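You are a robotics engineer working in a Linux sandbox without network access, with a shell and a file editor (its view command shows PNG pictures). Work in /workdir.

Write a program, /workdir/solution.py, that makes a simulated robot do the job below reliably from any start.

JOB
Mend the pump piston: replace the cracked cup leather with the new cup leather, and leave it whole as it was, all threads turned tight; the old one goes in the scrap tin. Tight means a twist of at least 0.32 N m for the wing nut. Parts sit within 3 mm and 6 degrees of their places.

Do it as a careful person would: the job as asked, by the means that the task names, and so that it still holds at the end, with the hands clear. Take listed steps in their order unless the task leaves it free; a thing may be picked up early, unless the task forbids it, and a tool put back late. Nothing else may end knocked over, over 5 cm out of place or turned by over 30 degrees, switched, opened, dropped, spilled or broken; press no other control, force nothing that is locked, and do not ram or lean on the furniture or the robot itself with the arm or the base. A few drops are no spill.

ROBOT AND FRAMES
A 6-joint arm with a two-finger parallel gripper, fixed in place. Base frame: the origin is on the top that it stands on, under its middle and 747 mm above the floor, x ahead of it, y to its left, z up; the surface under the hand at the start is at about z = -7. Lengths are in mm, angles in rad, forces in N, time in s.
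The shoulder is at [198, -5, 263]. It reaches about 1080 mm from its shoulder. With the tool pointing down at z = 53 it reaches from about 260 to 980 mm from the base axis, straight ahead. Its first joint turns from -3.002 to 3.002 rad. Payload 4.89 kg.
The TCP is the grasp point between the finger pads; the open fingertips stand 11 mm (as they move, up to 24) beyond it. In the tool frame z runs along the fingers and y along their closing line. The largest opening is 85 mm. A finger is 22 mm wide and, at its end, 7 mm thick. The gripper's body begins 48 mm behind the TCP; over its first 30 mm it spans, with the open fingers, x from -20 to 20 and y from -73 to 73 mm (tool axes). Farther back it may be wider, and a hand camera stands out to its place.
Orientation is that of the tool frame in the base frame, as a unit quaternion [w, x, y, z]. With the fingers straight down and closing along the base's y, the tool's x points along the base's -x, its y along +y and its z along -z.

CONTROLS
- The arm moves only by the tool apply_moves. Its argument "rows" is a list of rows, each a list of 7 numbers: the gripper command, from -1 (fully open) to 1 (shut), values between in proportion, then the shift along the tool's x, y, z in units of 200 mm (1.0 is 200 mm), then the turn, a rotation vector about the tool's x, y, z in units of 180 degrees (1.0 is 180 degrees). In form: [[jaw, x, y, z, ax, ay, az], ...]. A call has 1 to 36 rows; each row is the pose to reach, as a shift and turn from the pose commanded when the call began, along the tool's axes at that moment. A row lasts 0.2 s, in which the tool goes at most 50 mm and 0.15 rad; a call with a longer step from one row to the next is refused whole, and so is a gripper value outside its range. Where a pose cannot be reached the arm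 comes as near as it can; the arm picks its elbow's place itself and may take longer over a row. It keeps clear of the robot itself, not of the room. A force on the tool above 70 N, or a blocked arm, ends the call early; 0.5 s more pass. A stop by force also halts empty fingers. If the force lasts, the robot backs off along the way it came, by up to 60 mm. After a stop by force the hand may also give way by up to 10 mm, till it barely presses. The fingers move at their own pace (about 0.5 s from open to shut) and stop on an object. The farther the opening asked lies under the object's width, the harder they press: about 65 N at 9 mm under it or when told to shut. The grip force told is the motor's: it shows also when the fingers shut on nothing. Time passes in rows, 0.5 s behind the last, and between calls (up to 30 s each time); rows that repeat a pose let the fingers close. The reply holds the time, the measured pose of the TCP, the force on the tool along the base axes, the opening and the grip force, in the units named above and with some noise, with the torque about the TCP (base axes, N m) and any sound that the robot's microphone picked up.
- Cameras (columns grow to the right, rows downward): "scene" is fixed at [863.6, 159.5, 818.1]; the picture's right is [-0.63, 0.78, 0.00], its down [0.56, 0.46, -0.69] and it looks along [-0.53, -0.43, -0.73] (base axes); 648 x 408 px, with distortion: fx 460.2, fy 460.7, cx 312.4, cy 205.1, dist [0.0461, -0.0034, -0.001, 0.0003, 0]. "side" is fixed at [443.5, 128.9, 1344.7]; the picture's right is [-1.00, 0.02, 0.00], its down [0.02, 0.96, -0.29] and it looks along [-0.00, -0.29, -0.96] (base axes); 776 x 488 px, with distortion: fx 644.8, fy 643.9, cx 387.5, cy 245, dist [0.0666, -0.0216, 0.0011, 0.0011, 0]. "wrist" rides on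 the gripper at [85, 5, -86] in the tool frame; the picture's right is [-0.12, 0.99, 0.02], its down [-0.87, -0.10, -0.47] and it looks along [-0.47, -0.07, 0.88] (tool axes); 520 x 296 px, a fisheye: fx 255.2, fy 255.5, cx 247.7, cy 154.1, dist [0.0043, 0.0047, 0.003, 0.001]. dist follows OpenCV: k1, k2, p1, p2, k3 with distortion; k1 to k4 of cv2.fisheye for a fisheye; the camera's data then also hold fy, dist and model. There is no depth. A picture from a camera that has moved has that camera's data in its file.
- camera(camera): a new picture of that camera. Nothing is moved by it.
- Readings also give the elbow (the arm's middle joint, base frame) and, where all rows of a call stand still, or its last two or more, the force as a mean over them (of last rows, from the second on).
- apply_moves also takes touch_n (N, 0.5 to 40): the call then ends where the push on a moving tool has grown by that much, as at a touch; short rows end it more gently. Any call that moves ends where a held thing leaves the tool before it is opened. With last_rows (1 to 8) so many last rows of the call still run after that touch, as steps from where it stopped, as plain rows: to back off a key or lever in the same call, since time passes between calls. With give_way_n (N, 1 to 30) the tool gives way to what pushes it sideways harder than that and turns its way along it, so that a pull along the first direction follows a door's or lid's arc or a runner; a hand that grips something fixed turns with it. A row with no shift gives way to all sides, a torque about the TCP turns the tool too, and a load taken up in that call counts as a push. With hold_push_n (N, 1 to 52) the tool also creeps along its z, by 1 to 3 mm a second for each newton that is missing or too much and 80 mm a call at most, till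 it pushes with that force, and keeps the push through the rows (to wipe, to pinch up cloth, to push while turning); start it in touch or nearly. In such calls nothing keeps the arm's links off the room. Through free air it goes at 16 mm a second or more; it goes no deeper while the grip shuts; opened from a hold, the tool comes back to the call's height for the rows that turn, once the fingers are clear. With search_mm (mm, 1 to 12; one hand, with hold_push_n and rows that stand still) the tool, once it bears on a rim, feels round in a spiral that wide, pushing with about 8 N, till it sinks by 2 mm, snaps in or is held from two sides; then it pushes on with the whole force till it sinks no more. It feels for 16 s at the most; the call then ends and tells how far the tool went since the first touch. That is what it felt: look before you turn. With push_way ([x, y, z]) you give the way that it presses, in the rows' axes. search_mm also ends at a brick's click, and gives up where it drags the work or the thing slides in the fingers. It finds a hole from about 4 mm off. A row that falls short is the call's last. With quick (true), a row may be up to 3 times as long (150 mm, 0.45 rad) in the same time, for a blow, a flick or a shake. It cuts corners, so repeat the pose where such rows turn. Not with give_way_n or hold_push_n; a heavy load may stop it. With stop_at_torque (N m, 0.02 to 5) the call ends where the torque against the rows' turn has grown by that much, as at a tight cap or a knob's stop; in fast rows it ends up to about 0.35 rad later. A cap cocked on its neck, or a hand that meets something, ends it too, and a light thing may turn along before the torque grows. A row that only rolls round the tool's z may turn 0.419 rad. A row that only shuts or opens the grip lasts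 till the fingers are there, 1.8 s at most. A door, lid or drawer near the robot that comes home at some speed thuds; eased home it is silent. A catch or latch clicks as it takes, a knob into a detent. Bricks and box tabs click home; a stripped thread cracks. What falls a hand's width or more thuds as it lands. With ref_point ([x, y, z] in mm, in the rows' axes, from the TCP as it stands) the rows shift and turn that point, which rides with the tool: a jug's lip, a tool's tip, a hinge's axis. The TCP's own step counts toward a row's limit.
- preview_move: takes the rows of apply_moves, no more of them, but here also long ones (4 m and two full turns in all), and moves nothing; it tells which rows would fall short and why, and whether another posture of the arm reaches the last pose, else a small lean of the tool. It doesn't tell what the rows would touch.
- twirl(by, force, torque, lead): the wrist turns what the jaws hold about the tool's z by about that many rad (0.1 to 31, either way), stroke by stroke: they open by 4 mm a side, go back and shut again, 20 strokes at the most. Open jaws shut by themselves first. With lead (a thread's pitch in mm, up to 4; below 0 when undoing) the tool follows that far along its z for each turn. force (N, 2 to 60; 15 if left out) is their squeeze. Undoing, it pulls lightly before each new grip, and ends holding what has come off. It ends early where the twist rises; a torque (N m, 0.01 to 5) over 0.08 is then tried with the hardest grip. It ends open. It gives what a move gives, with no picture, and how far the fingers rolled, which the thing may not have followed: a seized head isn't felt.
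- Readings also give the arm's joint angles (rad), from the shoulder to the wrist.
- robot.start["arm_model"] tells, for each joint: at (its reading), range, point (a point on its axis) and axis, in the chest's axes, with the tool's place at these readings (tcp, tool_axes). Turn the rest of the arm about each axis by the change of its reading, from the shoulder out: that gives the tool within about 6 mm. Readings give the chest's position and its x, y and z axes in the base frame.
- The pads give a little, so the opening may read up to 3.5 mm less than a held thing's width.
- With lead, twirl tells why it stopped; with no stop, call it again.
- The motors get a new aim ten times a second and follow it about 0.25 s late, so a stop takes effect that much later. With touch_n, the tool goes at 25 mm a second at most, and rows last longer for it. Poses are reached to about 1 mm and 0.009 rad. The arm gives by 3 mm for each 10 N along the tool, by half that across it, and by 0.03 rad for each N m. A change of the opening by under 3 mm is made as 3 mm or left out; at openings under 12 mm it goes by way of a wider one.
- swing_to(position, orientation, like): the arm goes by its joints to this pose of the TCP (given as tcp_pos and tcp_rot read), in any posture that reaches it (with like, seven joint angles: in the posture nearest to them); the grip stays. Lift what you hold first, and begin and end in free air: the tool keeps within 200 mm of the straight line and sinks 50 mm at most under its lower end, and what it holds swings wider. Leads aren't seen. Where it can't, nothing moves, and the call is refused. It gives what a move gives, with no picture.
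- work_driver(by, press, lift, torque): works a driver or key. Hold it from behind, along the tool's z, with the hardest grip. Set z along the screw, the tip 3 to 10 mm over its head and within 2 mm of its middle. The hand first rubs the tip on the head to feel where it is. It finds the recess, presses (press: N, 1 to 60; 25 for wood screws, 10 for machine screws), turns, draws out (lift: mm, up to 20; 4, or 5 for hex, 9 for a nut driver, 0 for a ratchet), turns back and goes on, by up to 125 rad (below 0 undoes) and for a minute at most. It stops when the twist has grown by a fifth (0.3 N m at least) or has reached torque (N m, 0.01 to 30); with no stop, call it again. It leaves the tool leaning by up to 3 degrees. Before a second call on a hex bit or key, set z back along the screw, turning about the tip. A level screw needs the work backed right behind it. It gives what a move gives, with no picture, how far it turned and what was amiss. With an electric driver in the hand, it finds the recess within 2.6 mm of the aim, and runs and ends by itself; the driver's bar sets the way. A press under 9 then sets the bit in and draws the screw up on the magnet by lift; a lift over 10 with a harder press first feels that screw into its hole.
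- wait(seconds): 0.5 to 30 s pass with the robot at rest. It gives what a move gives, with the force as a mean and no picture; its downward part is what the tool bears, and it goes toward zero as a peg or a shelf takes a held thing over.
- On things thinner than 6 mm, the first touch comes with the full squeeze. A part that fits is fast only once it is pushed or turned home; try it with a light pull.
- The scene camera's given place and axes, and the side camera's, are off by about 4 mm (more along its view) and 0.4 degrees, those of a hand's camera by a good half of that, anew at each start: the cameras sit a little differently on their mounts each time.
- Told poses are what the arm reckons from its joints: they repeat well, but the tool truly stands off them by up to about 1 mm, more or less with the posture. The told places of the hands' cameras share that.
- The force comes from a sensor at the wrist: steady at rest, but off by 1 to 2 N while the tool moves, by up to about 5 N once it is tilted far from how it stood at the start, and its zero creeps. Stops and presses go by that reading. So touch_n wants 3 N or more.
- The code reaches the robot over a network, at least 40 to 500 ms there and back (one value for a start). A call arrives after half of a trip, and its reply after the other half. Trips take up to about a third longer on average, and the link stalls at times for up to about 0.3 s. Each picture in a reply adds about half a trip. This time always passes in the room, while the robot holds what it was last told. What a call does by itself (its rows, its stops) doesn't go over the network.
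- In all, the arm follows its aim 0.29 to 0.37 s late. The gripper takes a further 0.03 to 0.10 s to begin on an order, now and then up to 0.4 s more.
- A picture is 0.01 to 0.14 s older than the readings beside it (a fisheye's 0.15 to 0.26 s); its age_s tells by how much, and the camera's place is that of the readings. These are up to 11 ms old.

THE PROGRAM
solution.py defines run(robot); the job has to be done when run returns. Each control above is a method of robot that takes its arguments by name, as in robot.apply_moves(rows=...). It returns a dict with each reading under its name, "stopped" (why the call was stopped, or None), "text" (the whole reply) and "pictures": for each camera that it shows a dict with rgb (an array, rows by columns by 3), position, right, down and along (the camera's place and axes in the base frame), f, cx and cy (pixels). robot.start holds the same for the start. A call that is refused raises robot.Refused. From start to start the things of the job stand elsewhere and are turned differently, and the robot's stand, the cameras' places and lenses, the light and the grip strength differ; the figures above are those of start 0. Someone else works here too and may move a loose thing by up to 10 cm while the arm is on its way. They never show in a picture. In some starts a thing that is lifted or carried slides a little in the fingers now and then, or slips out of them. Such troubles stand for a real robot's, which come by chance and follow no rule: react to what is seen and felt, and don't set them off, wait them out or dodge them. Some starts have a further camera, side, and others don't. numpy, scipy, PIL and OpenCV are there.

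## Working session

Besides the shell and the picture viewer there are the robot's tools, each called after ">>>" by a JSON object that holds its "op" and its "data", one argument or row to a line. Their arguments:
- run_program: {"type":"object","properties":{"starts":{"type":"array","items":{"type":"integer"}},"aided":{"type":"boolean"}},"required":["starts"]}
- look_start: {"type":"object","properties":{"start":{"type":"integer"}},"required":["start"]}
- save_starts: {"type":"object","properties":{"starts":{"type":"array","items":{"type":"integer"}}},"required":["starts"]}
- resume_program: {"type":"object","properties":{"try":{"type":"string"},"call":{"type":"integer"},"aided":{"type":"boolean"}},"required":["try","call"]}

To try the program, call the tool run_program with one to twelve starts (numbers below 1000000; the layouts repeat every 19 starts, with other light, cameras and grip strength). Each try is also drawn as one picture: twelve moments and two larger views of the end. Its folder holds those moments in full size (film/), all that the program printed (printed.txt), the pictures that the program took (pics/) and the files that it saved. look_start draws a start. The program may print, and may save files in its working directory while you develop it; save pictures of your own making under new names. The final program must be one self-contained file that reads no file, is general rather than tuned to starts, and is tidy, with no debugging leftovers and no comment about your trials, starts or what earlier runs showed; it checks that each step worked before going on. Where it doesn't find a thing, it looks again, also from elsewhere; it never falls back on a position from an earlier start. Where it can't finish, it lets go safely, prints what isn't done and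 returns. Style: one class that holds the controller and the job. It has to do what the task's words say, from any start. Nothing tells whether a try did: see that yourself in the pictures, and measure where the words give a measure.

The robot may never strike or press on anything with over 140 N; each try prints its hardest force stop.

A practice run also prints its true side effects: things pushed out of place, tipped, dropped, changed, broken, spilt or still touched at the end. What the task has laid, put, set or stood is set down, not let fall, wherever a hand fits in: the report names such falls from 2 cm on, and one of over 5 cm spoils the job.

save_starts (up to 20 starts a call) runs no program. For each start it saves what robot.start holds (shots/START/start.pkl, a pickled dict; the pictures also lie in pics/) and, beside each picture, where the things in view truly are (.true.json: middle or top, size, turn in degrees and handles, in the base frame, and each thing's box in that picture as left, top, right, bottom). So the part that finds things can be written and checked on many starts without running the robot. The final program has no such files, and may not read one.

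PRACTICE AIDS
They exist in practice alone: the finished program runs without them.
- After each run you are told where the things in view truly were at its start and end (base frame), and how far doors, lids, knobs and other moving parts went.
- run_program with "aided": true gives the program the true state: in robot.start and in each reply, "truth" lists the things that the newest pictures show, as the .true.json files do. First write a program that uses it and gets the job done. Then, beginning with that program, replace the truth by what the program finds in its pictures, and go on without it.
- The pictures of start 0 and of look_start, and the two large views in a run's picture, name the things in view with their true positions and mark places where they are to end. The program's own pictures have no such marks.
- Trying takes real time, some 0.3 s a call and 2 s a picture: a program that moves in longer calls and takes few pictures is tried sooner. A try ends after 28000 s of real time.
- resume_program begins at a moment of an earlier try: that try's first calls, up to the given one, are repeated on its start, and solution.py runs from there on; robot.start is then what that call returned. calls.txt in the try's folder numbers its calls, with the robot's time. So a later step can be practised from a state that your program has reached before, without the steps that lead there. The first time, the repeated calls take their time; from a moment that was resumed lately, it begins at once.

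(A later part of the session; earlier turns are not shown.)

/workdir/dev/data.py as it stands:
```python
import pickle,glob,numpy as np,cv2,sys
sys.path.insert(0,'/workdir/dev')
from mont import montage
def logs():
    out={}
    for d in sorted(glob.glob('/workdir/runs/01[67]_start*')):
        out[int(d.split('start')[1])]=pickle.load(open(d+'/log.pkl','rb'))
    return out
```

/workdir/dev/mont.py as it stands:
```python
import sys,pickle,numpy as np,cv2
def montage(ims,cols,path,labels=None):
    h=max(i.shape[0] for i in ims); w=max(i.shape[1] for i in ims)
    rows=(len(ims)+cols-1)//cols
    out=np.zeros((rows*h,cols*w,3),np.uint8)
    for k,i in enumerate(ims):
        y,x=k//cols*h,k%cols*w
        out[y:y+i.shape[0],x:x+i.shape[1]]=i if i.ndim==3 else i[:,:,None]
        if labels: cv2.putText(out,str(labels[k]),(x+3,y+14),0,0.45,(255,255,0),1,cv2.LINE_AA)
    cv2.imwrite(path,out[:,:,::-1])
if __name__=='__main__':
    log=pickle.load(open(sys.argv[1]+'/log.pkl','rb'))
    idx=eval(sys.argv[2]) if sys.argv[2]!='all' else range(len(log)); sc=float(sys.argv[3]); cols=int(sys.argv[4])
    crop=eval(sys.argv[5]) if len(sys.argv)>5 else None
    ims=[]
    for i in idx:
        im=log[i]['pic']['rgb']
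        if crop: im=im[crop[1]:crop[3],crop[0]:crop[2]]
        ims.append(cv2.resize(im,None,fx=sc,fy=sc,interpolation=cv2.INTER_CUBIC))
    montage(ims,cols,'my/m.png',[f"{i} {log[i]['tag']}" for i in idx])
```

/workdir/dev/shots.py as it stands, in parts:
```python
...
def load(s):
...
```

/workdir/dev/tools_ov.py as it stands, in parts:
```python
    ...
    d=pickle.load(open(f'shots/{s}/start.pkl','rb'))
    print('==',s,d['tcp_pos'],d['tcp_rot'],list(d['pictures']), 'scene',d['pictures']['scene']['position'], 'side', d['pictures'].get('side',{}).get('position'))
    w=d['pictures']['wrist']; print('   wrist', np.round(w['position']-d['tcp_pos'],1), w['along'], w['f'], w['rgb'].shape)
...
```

View /workdir/my/m.png

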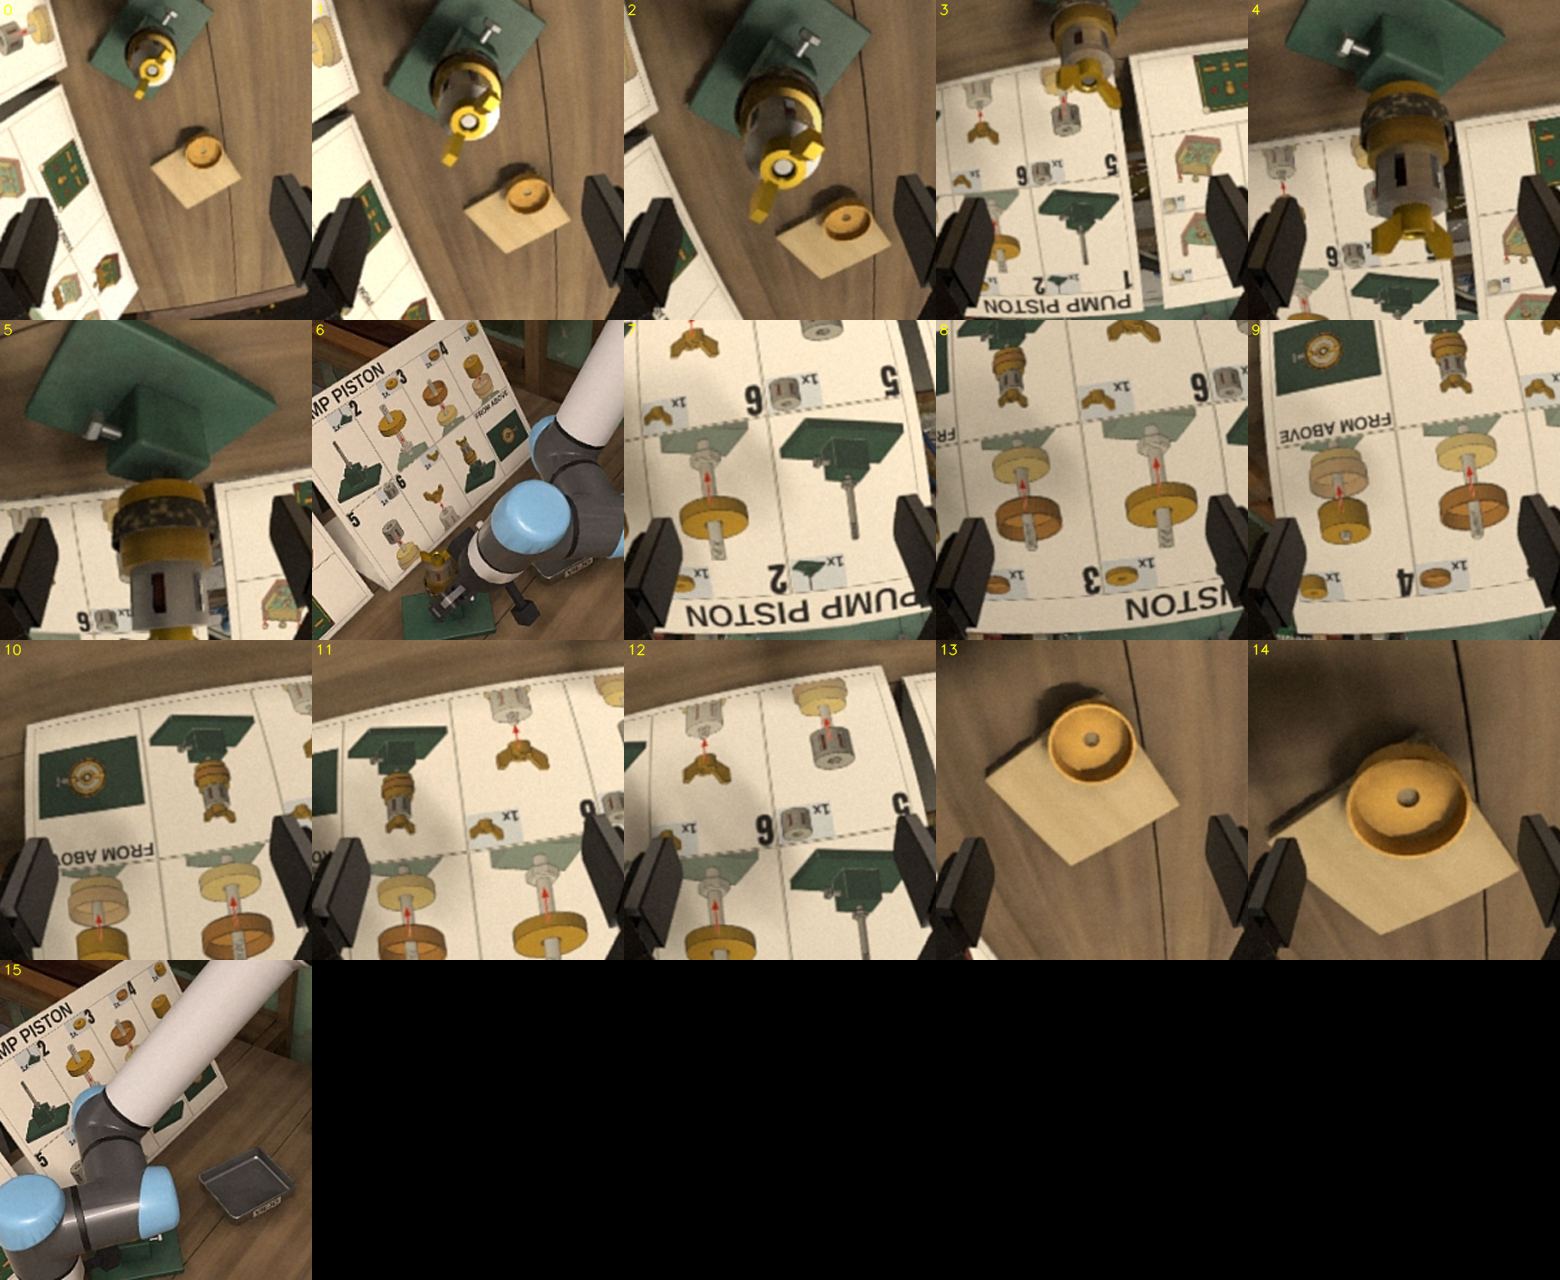

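```bash
cd /workdir && cat > dev/vis.py <<'E'
"""Mend the pump piston: strip the rod, swap the cup leather, build it up again and tighten the wing nut.

Lengths are in mm, angles in rad, forces in N.  Things are found by laying models of them over the edges in the
hand camera's pictures; heights, seats and the nut's twist are felt.
"""
from types import SimpleNamespace as Bag

import cv2
import numpy as np
from scipy.spatial import ConvexHull
from scipy.spatial.transform import Rotation

UP = np.array([0., 0., 1.])


# ---------------------------------------------------------------- poses

def rot(vector):
    return Rotation.from_rotvec(vector).as_matrix()


def pose(p, R=np.eye(3), s=1.):
    """A frame at p with the axes R, for a model of scale s."""
    return Bag(p=np.array(p, float), R=R, s=s)


def compose(frame, local):
    return pose(frame.p + frame.R @ local.p, frame.R @ local.R, local.s)


def relative(frame, other):
    return pose((other.p - frame.p) @ frame.R, frame.R.T @ other.R, other.s)


def place(at, points):
    return at.p + at.s * np.asarray(points) @ at.R.T


def heading(vector):
    return np.arctan2(vector[1], vector[0])


def reach_of_tips(width):
    """How far the fingertips stand beyond the TCP at an opening."""
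    return np.sqrt(57.1 ** 2 - (width / 2 - 4.9) ** 2) - 32.3


# ---------------------------------------------------------------- models

def ring(bore, radius, low, high):
    """An upright tube: points and directions along its edges, and a test for lying inside it."""
    points, ways = [], []
    for r in filter(None, (bore, radius)):
        a = np.linspace(0, 2 * np.pi, int(14 + 1.5 * r), endpoint=False)
        for z in (low, high):
            points.append(np.c_[r * np.cos(a), r * np.sin(a), np.full(len(a), z)])
            ways.append(np.c_[-np.sin(a), np.cos(a), np.zeros(len(a))])

    def holds(q):
        r = np.hypot(q[..., 0], q[..., 1])
        return (r > bore + .1) & (r < radius - .1) & (q[..., 2] > low + .1) & (q[..., 2] < high - .1)
    return Bag(points=np.vstack(points), ways=np.vstack(ways), holds=holds, wall=(radius, low, high))


def prism(face, sweep):
    """A convex face swept along a vector, in the same form as a ring."""
    near = np.array(face, float)
    far = near + sweep
    points, ways = [], []
    for a, b in [*zip(near, np.roll(near, 1, 0)), *zip(far, np.roll(far, 1, 0)), *zip(near, far)]:
        length = np.linalg.norm(b - a)
        count = int(1.5 * np.sqrt(length))
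        points.append(np.linspace(a, b, count + 2)[1:-1])
        ways.append(np.tile((b - a) / length, (count, 1)))
    planes = np.unique(ConvexHull(np.vstack([near, far])).equations.round(6), axis=0)
    return Bag(points=np.vstack(points), ways=np.vstack(ways), wall=None,
               holds=lambda q: (q @ planes[:, :3].T + planes[:, 3] < -.1).all(-1))


def slab(length, width, low, high):
    return prism([(i * length / 2, j * width / 2, low) for i, j in ((1, 1), (-1, 1), (-1, -1), (1, -1))],
                 (high - low) * UP)


def hidden(shape, points, eye):
    """Which points the shape hides from the eye, all in the shape's frame."""
    rays = eye - points
    rays /= np.linalg.norm(rays, axis=1, keepdims=True)
    along = points[:, None] + rays[:, None] * np.r_[.6, 1.2, 2:30:1.5, 30:170:4.][:, None]
    return np.any([solid.holds(along).any(1) for solid in shape], axis=0)


def outline(view, shape, at):
    """Points and directions, in the shape's frame, of its edges that face the camera."""
    eye = (view.pos - at.p) @ at.R / at.s
    points, ways = [solid.points for solid in shape], [solid.ways for solid in shape]
    for radius, low, high in filter(None, (solid.wall for solid in shape)):
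        if np.hypot(*eye[:2]) > radius:
            for side in (-1, 1):
                a = heading(eye) + side * np.arccos(radius / np.hypot(*eye[:2]))
                heights = np.arange(low + 2, high - 1, 3.)
                points.append(radius * np.array([np.cos(a), np.sin(a), 0]) + np.outer(heights, UP))
                ways.append(np.tile(UP, (len(heights), 1)))
    points, ways = np.vstack(points), np.vstack(ways)
    shown = ~hidden(shape, points, eye)
    return points[shown], ways[shown]


# ---------------------------------------------------------------- pictures

def make_view(picture):
    return Bag(rgb=picture['rgb'].astype(np.float32), pos=np.array(picture['position'], float),
               axes=np.array([picture['right'], picture['down'], picture['along']], float),
               f=np.array([picture['f'], picture.get('fy', picture['f'])]), c=np.array([picture['cx'], picture['cy']]),
               dist=np.array(picture.get('dist', np.zeros(5))), fisheye=picture.get('model') == 'fisheye',
               clear=np.ones(picture['rgb'].shape[:2], np.float32), slopes={})


def remount(view, change):
    """The view with its camera shifted and turned on the hand."""
    shift, turn = view.tool.R @ change[:3], rot(view.tool.R @ change[3:])
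    return Bag(**{**vars(view), 'pos': view.pos + shift, 'axes': view.axes @ turn.T})


def project(view, points):
    x, y, z = np.moveaxis((points - view.pos) @ view.axes.T, -1, 0)
    if view.fisheye:
        r = np.hypot(x, y) + 1e-9
        angle = np.arctan2(r, z)
        gain = angle * np.polyval([*view.dist[3::-1], 1], np.minimum(angle ** 2, 2.5)) / r
        return np.stack([x * gain, y * gain], -1) * view.f + view.c
    k1, k2, p1, p2, k3 = view.dist
    x, y = x / np.maximum(z, 1e-3), y / np.maximum(z, 1e-3)
    r2 = np.minimum(x * x + y * y, 1.2)
    gain = np.polyval([k3, k2, k1, 1], r2)
    return np.stack([x * gain + 2 * p1 * x * y + p2 * (r2 + 2 * x * x),
                     y * gain + 2 * p2 * x * y + p1 * (r2 + 2 * y * y)], -1) * view.f + view.c


def sample(image, pixels):
    return cv2.remap(image, np.clip(pixels, -9, 9999).astype(np.float32), None, cv2.INTER_LINEAR)


def slopes(view, blur):
    """Colour gradients along columns and rows, in units of the picture's own grain."""
    if blur not in view.slopes:
        colours = view.rgb @ np.float32([[.58, .58, .58], [1.1, -1.1, 0], [.6, .6, -1.2]]).T
        smooth = cv2.GaussianBlur(colours, (0, 0), blur)
        gx, gy = cv2.Scharr(smooth, -1, 1, 0), cv2.Scharr(smooth, -1, 0, 1)
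        grain = np.sqrt(np.percentile((gx ** 2 + gy ** 2).sum(-1), 40))
        view.slopes[blur] = gx / grain, gy / grain
    return view.slopes[blur]


def edge_pixels(view, points, ways):
    """Where edge points lie in the picture, and the normals of the edges there."""
    pixels = project(view, points)
    along = project(view, points + .3 * ways) - pixels
    return pixels, along[..., ::-1] * [1, -1] / (np.linalg.norm(along, axis=-1, keepdims=True) + 1e-9)


def edge_power(view, pixels, normals, blur):
    """The squared gradient across the edges, and how well (-1 to 1) the picture bears these edges out."""
    gx, gy = (sample(g, pixels) for g in slopes(view, blur))
    across = ((gx * normals[..., :1] + gy * normals[..., 1:]) ** 2).sum(-1)
    total = (gx ** 2 + gy ** 2).sum(-1)
    return across, (2 * across - total) / (total + 8) * sample(view.clear, pixels)


def match(views, shape, at, shifts=np.zeros((1, 3)), blur=.7, most=400):
    """How well the shape agrees with the pictures at each shift from a pose."""
    total, count = 0., 0.
    for view in views:
        points, ways = outline(view, shape, at)
        some = slice(None, None, len(points) // most + 1)
        pixels, normals = edge_pixels(view, place(at, points[some]) + shifts[:, None], ways[some] @ at.R.T)
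        total += edge_power(view, pixels, normals, blur)[1].mean(1)
        count += sample(view.clear, pixels).mean(1)
    return total / np.maximum(count, .5 * np.sqrt(len(views)))


def grid(radius, step):
    a = np.arange(-(radius // step), radius // step + 1) * step
    shifts = np.stack(np.meshgrid(a, a, [0.]), -1).reshape(-1, 3)
    return shifts[np.linalg.norm(shifts, axis=1) <= radius]


def nearest_edges(view, shape, at, reach):
    """The shape's edge points, each with the picture's edge next to it, its normal and a weight."""
    points, ways = outline(view, shape, at)
    pixels, normals = edge_pixels(view, place(at, points), ways @ at.R.T)
    steps = np.arange(-reach - 1, reach + 1.1, .5)
    power, agree = edge_power(view, pixels[:, None] + steps[:, None] * normals[:, None], normals[:, None], .7)
    power = cv2.blur(np.sqrt(power), (3, 1))
    before, here, after = power[:, :-2], power[:, 1:-1], power[:, 2:]
    merit = ((here > before) & (here >= after)) * agree[:, 1:-1].clip(0) * np.exp(-(steps[1:-1] / reach) ** 2)
    best = np.arange(len(points)), merit.argmax(1)
    bend = np.maximum(2 * here - before - after, 1e-6)
    offset = steps[1:-1][best[1]] + .25 * ((after - before) / bend)[best].clip(-1, 1)
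    return points, pixels + offset[:, None] * normals, normals, merit[best]


def fit(views, shape, start, slack, frame=np.eye(3), mount_slack=(0,) * 6, reaches=(4, 3, 2, 1.5, 1.5)):
    """Draws a shape onto the edges in the pictures.

    slack tells how far the pose may be off: shifts and turns about the frame's axes, then the scale.  mount_slack
    tells the same of the camera on the hand.  The result is a pose with its score and the change of the mount.
    """
    slack = np.r_[slack, mount_slack]
    free = np.diag(slack)[slack > 0]

    def state(x):
        d = x @ free
        return (pose(start.p + frame @ d[:3], rot(frame @ d[3:6]) @ start.R, start.s + d[6]),
                [remount(view, d[7:]) for view in views])

    def misses(x):
        at, moved = state(x)
        return np.concatenate([((project(view, place(at, points)) - goals) * normals).sum(1)
                               for view, (points, goals, normals, _) in zip(moved, edges)])

    x = np.zeros(len(free))
    for reach in reaches:
        found, seen = state(x)
        edges = [nearest_edges(view, shape, found, reach) for view in seen]
        merit, miss = np.concatenate([edge[3] for edge in edges]), misses(x)
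        slope = np.stack([misses(x + .01 * unit) - miss for unit in np.eye(len(x))], 1) / .01
        step = np.zeros(len(x))
        for _ in range(5):
            weighted = slope.T * merit / (1 + (2 * (miss + slope @ step) / reach) ** 2) ** 2
            step = -np.linalg.solve(weighted @ slope + np.eye(len(x)), weighted @ miss + x)
        x += step
    found, seen = state(x)
    found.score, found.mount = match(seen, shape, found)[0], (x @ free)[7:]
    return found


def mask_hull(view, corners, margin=3):
    hull = cv2.convexHull(np.clip(project(view, corners), -2000, 2000).astype(np.int32))
    cv2.fillConvexPoly(view.clear, hull, 0)
    cv2.polylines(view.clear, [hull], True, 0, 2 * margin)


def hand_view(picture, tool, width, mount):
    """A picture of the hand's camera, with the fingers masked out."""
    view = make_view(picture)
    view.tool = tool
    view = remount(view, mount)
    tip, half = reach_of_tips(width), width / 2
    fingers = [(11, [(half, tip), (half + 8, tip), (half + 13, tip - 40), (half, tip - 40)]),
               (16, [(half + 2, tip - 38), (half + 22, tip - 38), (half + 36, tip - 60), (75, -60), (8, -60)])]
    for depth, section in fingers:
        for side in (-1, 1):
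            mask_hull(view, place(tool, [(x, side * y, z) for x in (-depth, depth) for y, z in section]), 2)
    return view
E
cat > dev/dbg.py <<'E'
import sys; sys.path.insert(0,'/workdir/dev')
import numpy as np,cv2
from mont import montage
import vis
from vis import *
def tool_of(e):
    w,x,y,z=e['rot']; return pose(e['tcp'],Rotation.from_quat([x,y,z,w]).as_matrix())
def V(e,mount=np.zeros(6)): return hand_view(e['pic'],tool_of(e),e['width'],mount)
def draw(view,items,zoom=3,half=None,centre=None,mask=False):
    im=view.rgb.copy()
    if mask: im[view.clear<.5]+=[0,0,60]
    im=cv2.resize(im.clip(0,255).astype(np.uint8),None,fx=zoom,fy=zoom,interpolation=cv2.INTER_CUBIC)
    allp=[]
    for shape,at in items:
        pts,_=outline(view,shape,at); px=(project(view,place(at,pts))+.5)*zoom-.5; allp.append(px)
        for q in px: cv2.circle(im,tuple(int(v) for v in np.round(q*16)),14,(0,255,255),-1,cv2.LINE_AA,4)
    if half:
        c=(project(view,np.array(centre,float))*zoom) if centre is not None else np.vstack(allp).mean(0)
        im=cv2.getRectSubPix(im,(int(2*half*zoom),int(2*half*zoom)),(int(c[0])+.5,int(c[1])+.5))
    return im
E
cat > dev/t3.py <<'E'
from dbg import *
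from data import logs
import time
L=logs()
def wings(z,P=((8,2),(24,20),(17,26),(8,13)),t=5): return [prism([(s*x,-t/2,z+h) for x,h in P],(0,t,0)) for s in (-1,1)]
shape=[slab(150,100,0,12),slab(44,44,12,62),ring(0,24,79,89),ring(24.5,28,89,105),ring(0,23.5,92.5,118.5),ring(0,19,118.5,148.5),ring(5.5,10,148.5,161.5),ring(0,4.3,150,160)]+wings(148.5)
ims=[]
for s in (57,64,72):
    l=L[s]; t=l[-1]['truth']['piston jig']
    vs=[V(e) for e in l[7:11]]
    at=pose([*t['centre'][:2],t['foot_top_z'][0]],rot(UP*np.radians(t['yaw'])),t['size'][0]/150)
    t0=time.time()
    f=fit(vs,shape,at,[3,3,3,0,0,.1,.02],mount_slack=[2,2,0,.005,.005,0],reaches=(6,5,4,3,2,1.5,1.5))
    print(s,(f.p-at.p).round(2),round(f.s,3),round(at.s,3),f.mount.round(4),f.score,time.time()-t0)
    ims+=[draw(remount(v,f.mount),[(shape,f)],3,66,f.p+[0,0,115]) for v in vs]
montage(ims,4,'my/m.png')
montage([draw(V(L[s][8]),[],1,mask=True) for s in (57,58,62,73)],2,'my/m1.png')
E
python3 dev/t3.py
```

```text
57 [ 0.56 -0.31  0.14] 0.957 0.967 [ 1.3589 -1.0669  0.     -0.003   0.002   0.    ] 0.5933064045547676 0.42827534675598145
64 [ 0.11  0.94 -0.87] 0.933 0.927 [-2.3649e+00  7.3970e-01  0.0000e+00 -8.0000e-04 -2.0000e-04  0.0000e+00] 0.6325215647567461 0.43938684463500977
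72 [ 0.31 -0.75 -1.57] 0.971 0.98 [-1.349e+00 -1.761e-01  0.000e+00 -1.100e-03  3.900e-03  0.000e+00] 0.6129712876183915 0.4264254570007324
```

View /workdir/my/m.png

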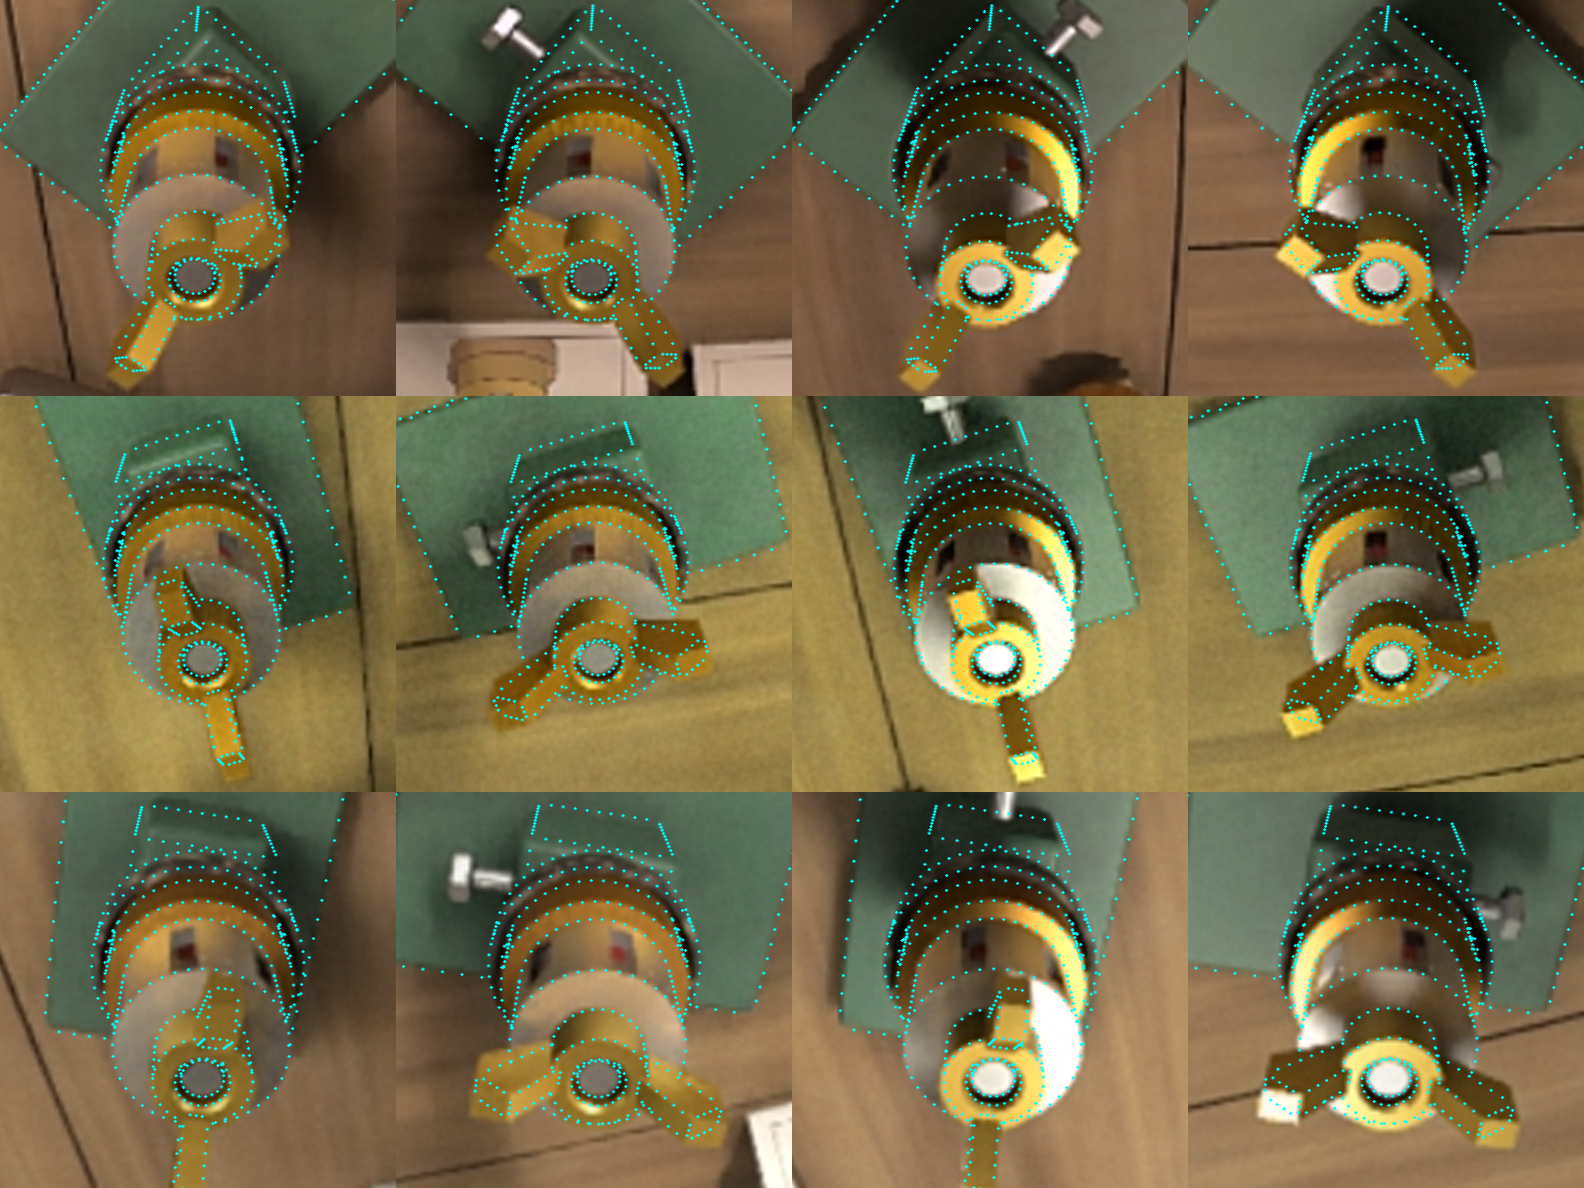

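```bash
cd /workdir && cat > dev/t4.py <<'E'
from dbg import *
from data import logs
import time
L=logs()
P=dict(pl=150,pw=100,ph=12,bl=44,bw=44,bh=56,lr=28,li=24.5,lt=105,sr=23.5,st=118.5,cr=19,ct=148.5,hb=5.5,hr=10,ht=161.5,rr=4.3,rt=160,wt=6,w0=2,w1=18,wx=24,wi=17,wh=26,w3=13)
def mk(P):
    g=Bag(**P)
    W=[(8,g.w0),(g.wx,g.w1),(g.wx,g.wh),(g.wi,g.wh),(8,g.w3)]
    return [slab(g.pl,g.pw,0,g.ph),slab(g.bl,g.bw,g.ph,g.bh),ring(g.li,g.lr,89,g.lt),ring(0,g.sr,92.5,g.st),ring(0,g.cr,g.st,g.ct),ring(g.hb,g.hr,g.ct,g.ht),ring(0,g.rr,g.rt-1,g.rt)]+[prism([(s*x,-g.wt/2,148.5+h) for x,h in W],(0,g.wt,0)) for s in (-1,1)]
D=[]
for s,l in L.items():
    t=l[-1]['truth']['piston jig']
    vs=[V(e) for e in l[7:11]]
    sc=(t['size'][0]+t['size'][1]+t['size'][2])/(150+100+159.2)
    at=pose([*t['centre'][:2],t['foot_top_z'][0]],rot(UP*np.radians(t['yaw'])),sc)
    D.append((s,vs,at))
def power(F,shape):
    tot=0;n=0
    for vs,f in F:
        for v in vs[::2]:
            p,w=outline(v,shape,f); px,nn=edge_pixels(v,place(f,p)[None],w@f.R.T)
            a,_=edge_power(v,px,nn,.7); tot+=(np.log(a+8)-np.log(30)).sum(); n+=1
    return tot/n
for it in range(3):
    shape=mk(P); F=[]; E=[]
    for s,vs,at in D:
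        f=fit(vs,shape,at,[3,3,3,0,0,.1,.002],mount_slack=[2,2,0,.005,.005,0],reaches=(6,5,4,3,2,1.5,1.5))
        F.append(([remount(v,f.mount) for v in vs],f)); E.append([*(f.p-at.p),100*(f.s-at.s),f.score])
    E=np.array(E); print(E.mean(0).round(2),E.std(0).round(2))
    for k in P:
        big=k in('bh','w0','w1','w3','bl','bw','ph','wi')
        ds=np.array([-2,-1,0,1,2])*((2.5 if big else .4)/(1+it))
        sc=[power(F,mk({**P,k:P[k]+d})) for d in ds]
        P[k]=round(float(P[k]+ds[np.argmax(sc)]),2)
    print(P,flush=True)
E
timeout 560 python3 dev/t4.py
```

```text
[ 0.05  0.06 -1.53 -0.02  0.63] [0.35 0.52 2.3  0.04 0.03]
{'pl': 149.2, 'pw': 99.2, 'ph': 12.0, 'bl': 44.0, 'bw': 39.0, 'bh': 56.0, 'lr': 27.2, 'li': 24.5, 'lt': 105.8, 'sr': 23.5, 'st': 117.7, 'cr': 19.0, 'ct': 148.5, 'hb': 5.5, 'hr': 10.4, 'ht': 161.9, 'rr': 3.9, 'rt': 160.0, 'wt': 6.4, 'w0': -3.0, 'w1': 15.5, 'wx': 24.4, 'wi': 17.0, 'wh': 26.4, 'w3': 13.0}
[ 0.06  0.06 -1.62 -0.02  0.66] [0.35 0.53 2.31 0.04 0.04]
{'pl': 149.0, 'pw': 98.8, 'ph': 12.0, 'bl': 46.5, 'bw': 39.0, 'bh': 58.5, 'lr': 26.8, 'li': 24.7, 'lt': 106.2, 'sr': 23.5, 'st': 117.3, 'cr': 19.0, 'ct': 148.5, 'hb': 5.5, 'hr': 10.4, 'ht': 161.9, 'rr': 4.1, 'rt': 160.0, 'wt': 6.0, 'w0': -0.5, 'w1': 14.25, 'wx': 24.2, 'wi': 17.0, 'wh': 26.4, 'w3': 13.0}
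[ 0.06  0.06 -1.42 -0.02  0.66] [0.34 0.53 2.26 0.04 0.04]
{'pl': 149.0, 'pw': 98.53, 'ph': 12.0, 'bl': 48.17, 'bw': 39.0, 'bh': 56.83, 'lr': 26.8, 'li': 24.7, 'lt': 106.33, 'sr': 23.5, 'st': 117.43, 'cr': 19.0, 'ct': 148.63, 'hb': 5.37, 'hr': 10.4, 'ht': 162.03, 'rr': 4.1, 'rt': 160.0, 'wt': 6.0, 'w0': -0.5, 'w1': 14.25, 'wx': 24.2, 'wi': 17.0, 'wh': 26.27, 'w3': 13.0}
```

View /workdir/my/m1.png

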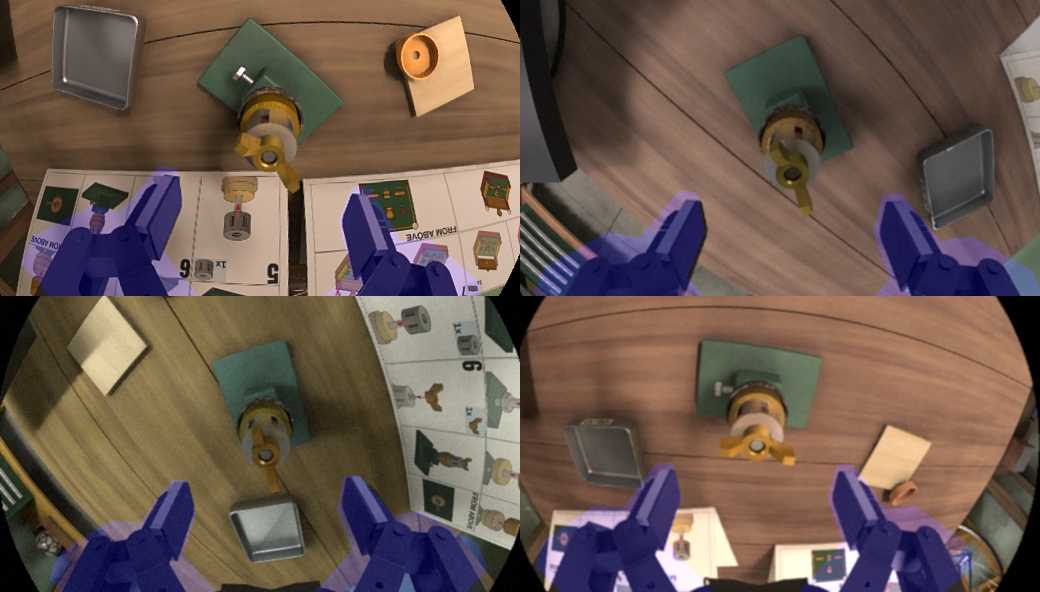

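```bash
cd /workdir && python3 - <<'E'
import re
s=open('dev/vis.py').read()
s=s.replace('''def hidden(shape, points, eye):''','''def part_shape(name, z=0.):
    """A part of the piston with its foot at height z."""
    if name == 'wing nut':
        wing = (8, 0), (24, 14.5), (24, 26), (17, 26), (8, 13)
        return [ring(5.4, 10.4, z, z + 13.4)] + [prism([(side * x, -3, z + h) for x, h in wing], (0, 6, 0))
                                                 for side in (-1, 1)]
    part = PARTS[name]
    if part.soft:
        return [ring(5.5, 25, z, z + 3.5), ring(25, part.radius, z, z + part.height)]
    return [ring(5.5, part.radius, z, z + part.height)]


def jig_shape(names=()):
    """The jig with its rod and piston plate, and these parts on the rod."""
    shape = [slab(149, 98.5, 0, 12), slab(48, 39, 12, 57), ring(0, 24, 79, 89), ring(0, 4.6, 89, ROD_TOP)]
    return shape + [solid for name in names for solid in part_shape(name, PARTS[name].seat)]


def hidden(shape, points, eye):''')
s=s.replace('''UP = np.array([0., 0., 1.])
''','''UP = np.array([0., 0., 1.])
ROD_TOP = 160.
# Sizes at scale 1.  seat: the height of the part's foot over the bench when it is on the rod.
PARTS = {
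    'old leather': Bag(seat=89., radius=28., height=16., soft=True),
    'new leather': Bag(seat=89., radius=28., height=16., soft=True),
    'spreader': Bag(seat=92.5, radius=23.5, height=26., soft=False),
    'valve cage': Bag(seat=118.5, radius=19., height=30., soft=False),
    'wing nut': Bag(seat=148.5, radius=10., height=26., soft=False),
}
''')
s=s.replace('''            mask_hull(view, place(tool, [(x, side * y, z) for x in (-depth, depth) for y, z in section]), 2)
''','''            mask_hull(view, place(tool, [(x, side * y, z) for x in (-depth, depth) for y, z in section]), 2)
    mask_hull(view, place(tool, [(x, y, -46) for x in (-22, 22) for y in (-40, 40)]))
    if view.fisheye:
        rows, columns = np.indices(view.clear.shape)
        view.clear[np.hypot(columns - view.c[0], rows - view.c[1]) > .5 * view.clear.shape[1]] = 0
''')
open('dev/vis.py','w').write(s)
E
cat > dev/t5.py <<'E'
from dbg import *
from data import logs
import time,pickle
L=logs()
shape=jig_shape(['old leather','spreader','valve cage','wing nut'])
C={}
for s,l in L.items():
    t=l[-1]['truth']['piston jig']
    vs=[V(e) for e in l[7:11]]
    sc=(t['size'][0]+t['size'][1]+t['size'][2])/(150+100+159.2)
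    at=pose([*t['centre'][:2],t['foot_top_z'][0]],rot(UP*np.radians(t['yaw'])),sc)
    f=fit(vs,shape,at,[3,3,3,0,0,.1,.02],mount_slack=[2,2,0,.005,.005,0],reaches=(6,5,4,3,2,1.5,1.5))
    g=fit([V(e) for e in l[3:11]],shape,at,[3,3,3,0,0,.1,.02],mount_slack=[2,2,0,.005,.005,0],reaches=(6,5,4,3,2,1.5,1.5))
    print(s,(f.p-at.p).round(1),round(100*(f.s-sc),1),(f.mount*[1,1,1,1e3,1e3,1e3]).round(1)[[0,1,3,4]],round(f.score,2),'|',(g.p-at.p).round(1),round(100*(g.s-sc),1),(g.mount*[1,1,1,1e3,1e3,1e3]).round(1)[[0,1,3,4]],round(g.score,2))
    f=g
    dz=at.p[2]+148.5*sc-(f.p[2]+148.5*f.s); f.p[2]+=dz; f.mount[2]-=dz
    C[s]=f
pickle.dump(C,open('dev/cal.pkl','wb'))
E
python3 dev/t5.py
```

```text
57 [ 0.5 -0.3  0.4] -0.8 [ 1.7 -1.2 -4.  -0.9] 0.67 | [ 0.6 -0.3 -0.2] -0.6 [ 1.8 -1.3 -5.  -0.7] 0.67
58 [-0.5  0.7 -0. ] -0.5 [ 0.7 -2.2 -3.6  0.5] 0.62 | [-0.5  0.7  0.3] -0.6 [ 0.7 -2.1 -2.7 -0. ] 0.62
59 [-0.2 -0.7 -0.5] 0.6 [-1.   0.6  1.2 -1. ] 0.68 | [-0.1 -0.9  3.5] -0.8 [-1.8  0.3 -1.5 -1.7] 0.68
60 [ 0.3  0.2 -1. ] -0.7 [-0.6 -1.3 -2.5 -1.4] 0.62 | [ 0.4  0.3 -2.4] -0.4 [-0.6 -1.1 -1.2  1.1] 0.63
61 [-0.6 -0.4 -0.4] 0.3 [-1.  -0.5 -3.2  0.6] 0.67 | [-0.6 -0.5  3.2] -0.9 [-1.7 -0.5 -3.4 -0.5] 0.66
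62 [-0.1  0.9 -1.3] -0.4 [-1.8 -0.9 -0.3 -3.8] 0.57 | [-0.1  0.9 -0.2] -0.7 [-2.  -0.8  0.4 -4.4] 0.57
63 [-0.  -0.1 -0. ] -0.8 [ 1.3 -0.6  2.1 -1.4] 0.66 | [-0.1 -0.1  0.8] -1.1 [ 1.  -0.7  1.3 -1.1] 0.66
64 [ 0.1  0.9 -0.6] 0.9 [-2.2  0.4 -2.2 -1.7] 0.69 | [0.1 0.9 1. ] 0.4 [-2.7  0.6 -1.2 -1.2] 0.68
65 [ 0.8  0.4 -1.5] -1.4 [-0.7 -0.5 -1.6 -2.5] 0.61 | [ 0.8  0.5 -5.5] -0.1 [ 0.4 -0.4 -1.  -2.6] 0.61
66 [-0.  -0.6 -1.5] 0.1 [-2.4  0.  -1.9 -1.1] 0.63 | [ 0.  -0.6 -1.7] 0.2 [-2.4  0.1 -1.7 -1.1] 0.61
67 [ 0.2  0.2 -0.5] 0.3 [-0.3 -2.  -3.5 -1.7] 0.66 | [0.2 0.2 2. ] -0.5 [-0.6 -2.  -3.7 -3.8] 0.65
68 [0.2 0.9 0.3] -0.6 [ 1.3 -3.5 -3.3 -1.2] 0.65 | [0.2 1.  2.2] -1.2 [ 0.9 -3.3 -2.3 -1.7] 0.66
69 [ 0.3 -0.3 -0.2] -1.2 [ 1.3 -0.5 -3.8  1. ] 0.62 | [ 0.3 -0.2 -1.5] -0.9 [ 1.5 -0.5 -3.5  1.8] 0.64
70 [ 0.2  0.4 -1. ] -0.0 [-1.5  0.5 -1.4  2.5] 0.71 | [0.2 0.3 1.7] -1.0 [-2.3  0.3 -1.8  3.1] 0.7
71 [-0.3 -0.3 -0.8] 2.0 [-4.2 -1.   2.  -1.1] 0.66 | [-0.3 -0.3  5.5] -0.2 [-5.9 -1.   2.2 -0.9] 0.65
72 [ 0.3 -0.7 -1.1] -0.7 [-0.9  0.  -0.1  1. ] 0.68 | [ 0.2 -0.7  0.2] -1.1 [-1.1  0.1  0.5 -0.3] 0.66
73 [ 0.3  0.3 -0.2] -0.5 [ 0.6 -0.9  0.9  1.5] 0.65 | [0.3 0.3 0.4] -0.7 [ 0.7 -0.9  1.1 -0.1] 0.64
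74 [-0.3 -0.3  1.1] 0.3 [ 1.3 -2.  -1.2 -2.1] 0.66 | [-0.3 -0.3  3.4] -0.5 [ 0.7 -2.  -1.2 -2.7] 0.65
75 [-0.2  0.2 -0.6] -0.4 [ 0.   0.4 -4.3 -1.1] 0.72 | [-0.2  0.2  2.2] -1.3 [-0.3  0.3 -5.  -3. ] 0.71
```

```bash
cd /workdir && cat > dev/t6.py <<'E'
from dbg import *
from data import logs
import time,pickle
L=logs(); C=pickle.load(open('dev/cal.pkl','rb'))
ims=[];F=[]
P=dict(b=5.5,ri=25,ro=28,fl=3.5,h=16)
def mk(P):
    g=Bag(**P); return [ring(g.b,g.ri,0,g.fl),ring(g.ri,g.ro,0,g.h)]
def power(F,shape):
    tot=0;n=0
    for vs,f in F:
        for v in vs[1:]:
            p,w=outline(v,shape,f); px,nn=edge_pixels(v,place(f,p)[None],w@f.R.T)
            a,_=edge_power(v,px,nn,.7); tot+=(np.log(a+8)-np.log(30)).mean(); n+=1
    return tot/n
for it in range(3):
  shape=mk(P);ims=[];F=[]
  for s,l in L.items():
    t=l[-1]['truth']['cup leather']; c=C[s]
    vs=[V(e,c.mount) for e in l[11:13]]
    at=pose([*t['centre'][:2],t['centre'][2]-7.6],s=c.s+.006)
    f=fit(vs,shape,at,[3,3,3,.1,.1,0,0],reaches=(6,5,4,3,2,1.5,1.5))
    if it==2: print(s,(f.p-at.p).round(1),np.degrees(np.arccos(f.R[2,2])).round(1),t['tilt'],round(f.score,2))
    ims.append(draw(vs[1],[(shape,f)],3,52)); F.append((vs,f))
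  for k in P:
        ds=np.array([-2,-1,0,1,2])*(.4/(1+it))
        sc=[power(F,mk({**P,k:P[k]+d})) for d in ds]
        P[k]=round(float(P[k]+ds[np.argmax(sc)]),2)
  print(P)
montage(ims,5,'my/m.png',list(L))
E
python3 dev/t6.py
```

```text
{'b': 5.5, 'ri': 25.4, 'ro': 27.6, 'fl': 2.7, 'h': 16.0}
{'b': 5.7, 'ri': 25.4, 'ro': 27.6, 'fl': 2.3, 'h': 16.0}
57 [ 0.4 -0.3  1.9] 1.4 0 0.87
58 [-1.3  0.5  2.3] 0.3 0 0.76
59 [ 0.6 -0.2  1. ] 2.9 0 0.84
60 [-0.1  1.8  1.6] 0.4 0 0.84
61 [-0.5  0.3  1.5] 2.3 0 0.82
62 [0.1 1.3 2.8] 0.4 0 0.77
63 [-0.9  1.1  2.7] 1.2 0 0.84
64 [-1.3 -0.3  2.2] 11.6 13 0.79
65 [0.9 1.2 1.2] 1.6 0 0.8
66 [-0.2  0.6  2. ] 1.4 0 0.81
67 [-0.6  0.4  1. ] 1.6 0 0.82
68 [-0.7  1.6  2.6] 0.3 0 0.9
69 [-0.7  1.   1.6] 0.8 0 0.76
70 [-0.   0.1  3.1] 0.7 0 0.82
71 [-0.1  0.1  0.9] 1.8 0 0.84
72 [ 2.7 -2.1 -2.6] 4.9 0 0.76
73 [-1.2  0.5 -1.2] 1.3 19 0.63
74 [ 0.2 -0.   0.5] 1.8 0 0.78
75 [ 0.4  1.7 -1.2] 5.6 0 0.83
{'b': 5.7, 'ri': 25.4, 'ro': 27.6, 'fl': 2.3, 'h': 16.0}
```

View /workdir/my/m.png

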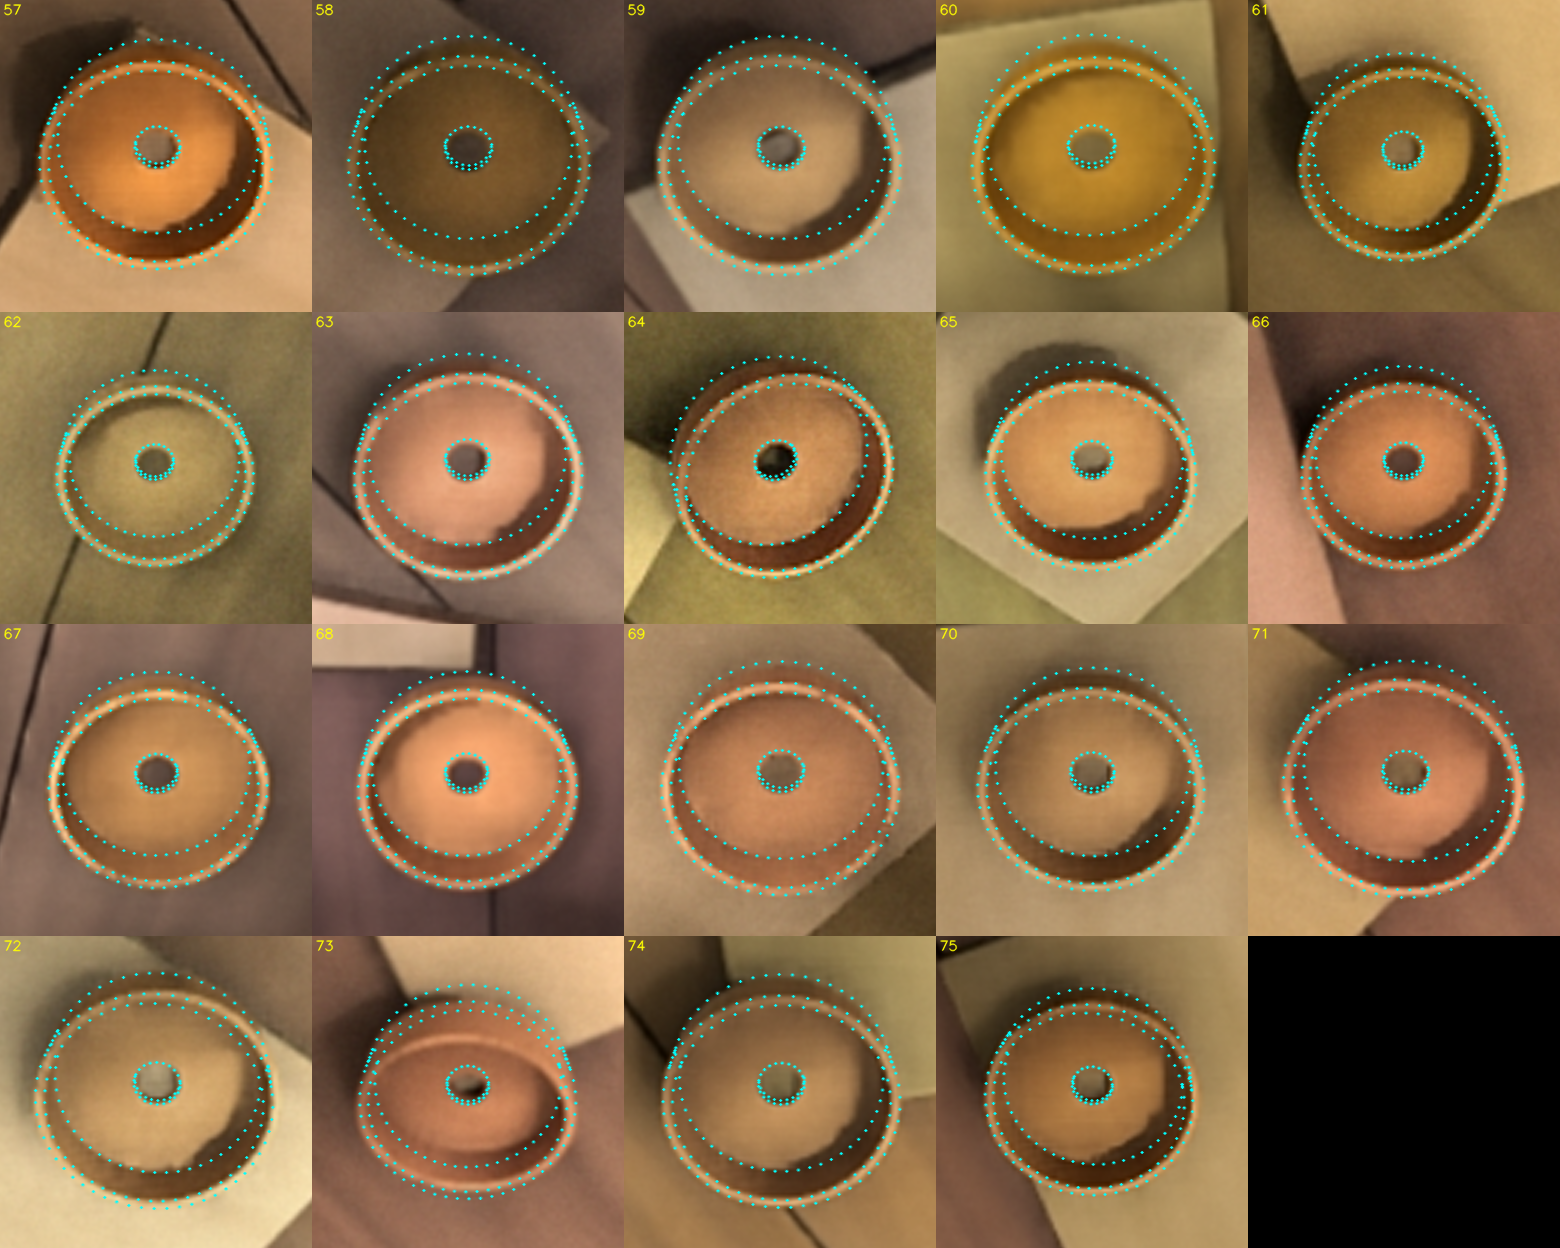

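```bash
cd /workdir && cat > dev/t7.py <<'E'
from dbg import *
from data import logs
import time,pickle,warnings
warnings.simplefilter('ignore')
L=logs(); C=pickle.load(open('dev/cal.pkl','rb'))
ims=[]
for s,l in L.items():
    c=C[s]; vs=[V(e,c.mount) for e in l[3:7]]
    a=np.arange(-420,420,4.); X,Y=np.meshgrid(a+c.p[0],a+c.p[1]); G=np.stack([X,Y,np.full_like(X,c.p[2]+10)],-1)
    tot=0;w=0
    for v in vs:
        px=project(v,G); m=(sample(v.clear,px)>.99)[...,None]
        tot=tot+sample(v.rgb,px)*m; w=w+m
    ims.append(cv2.resize((tot/np.maximum(w,1)).astype(np.uint8)[::-1],None,fx=1.5,fy=1.5))
montage(ims,5,'my/m.png',list(L))
E
python3 dev/t7.py
```

```text
(no output)
```

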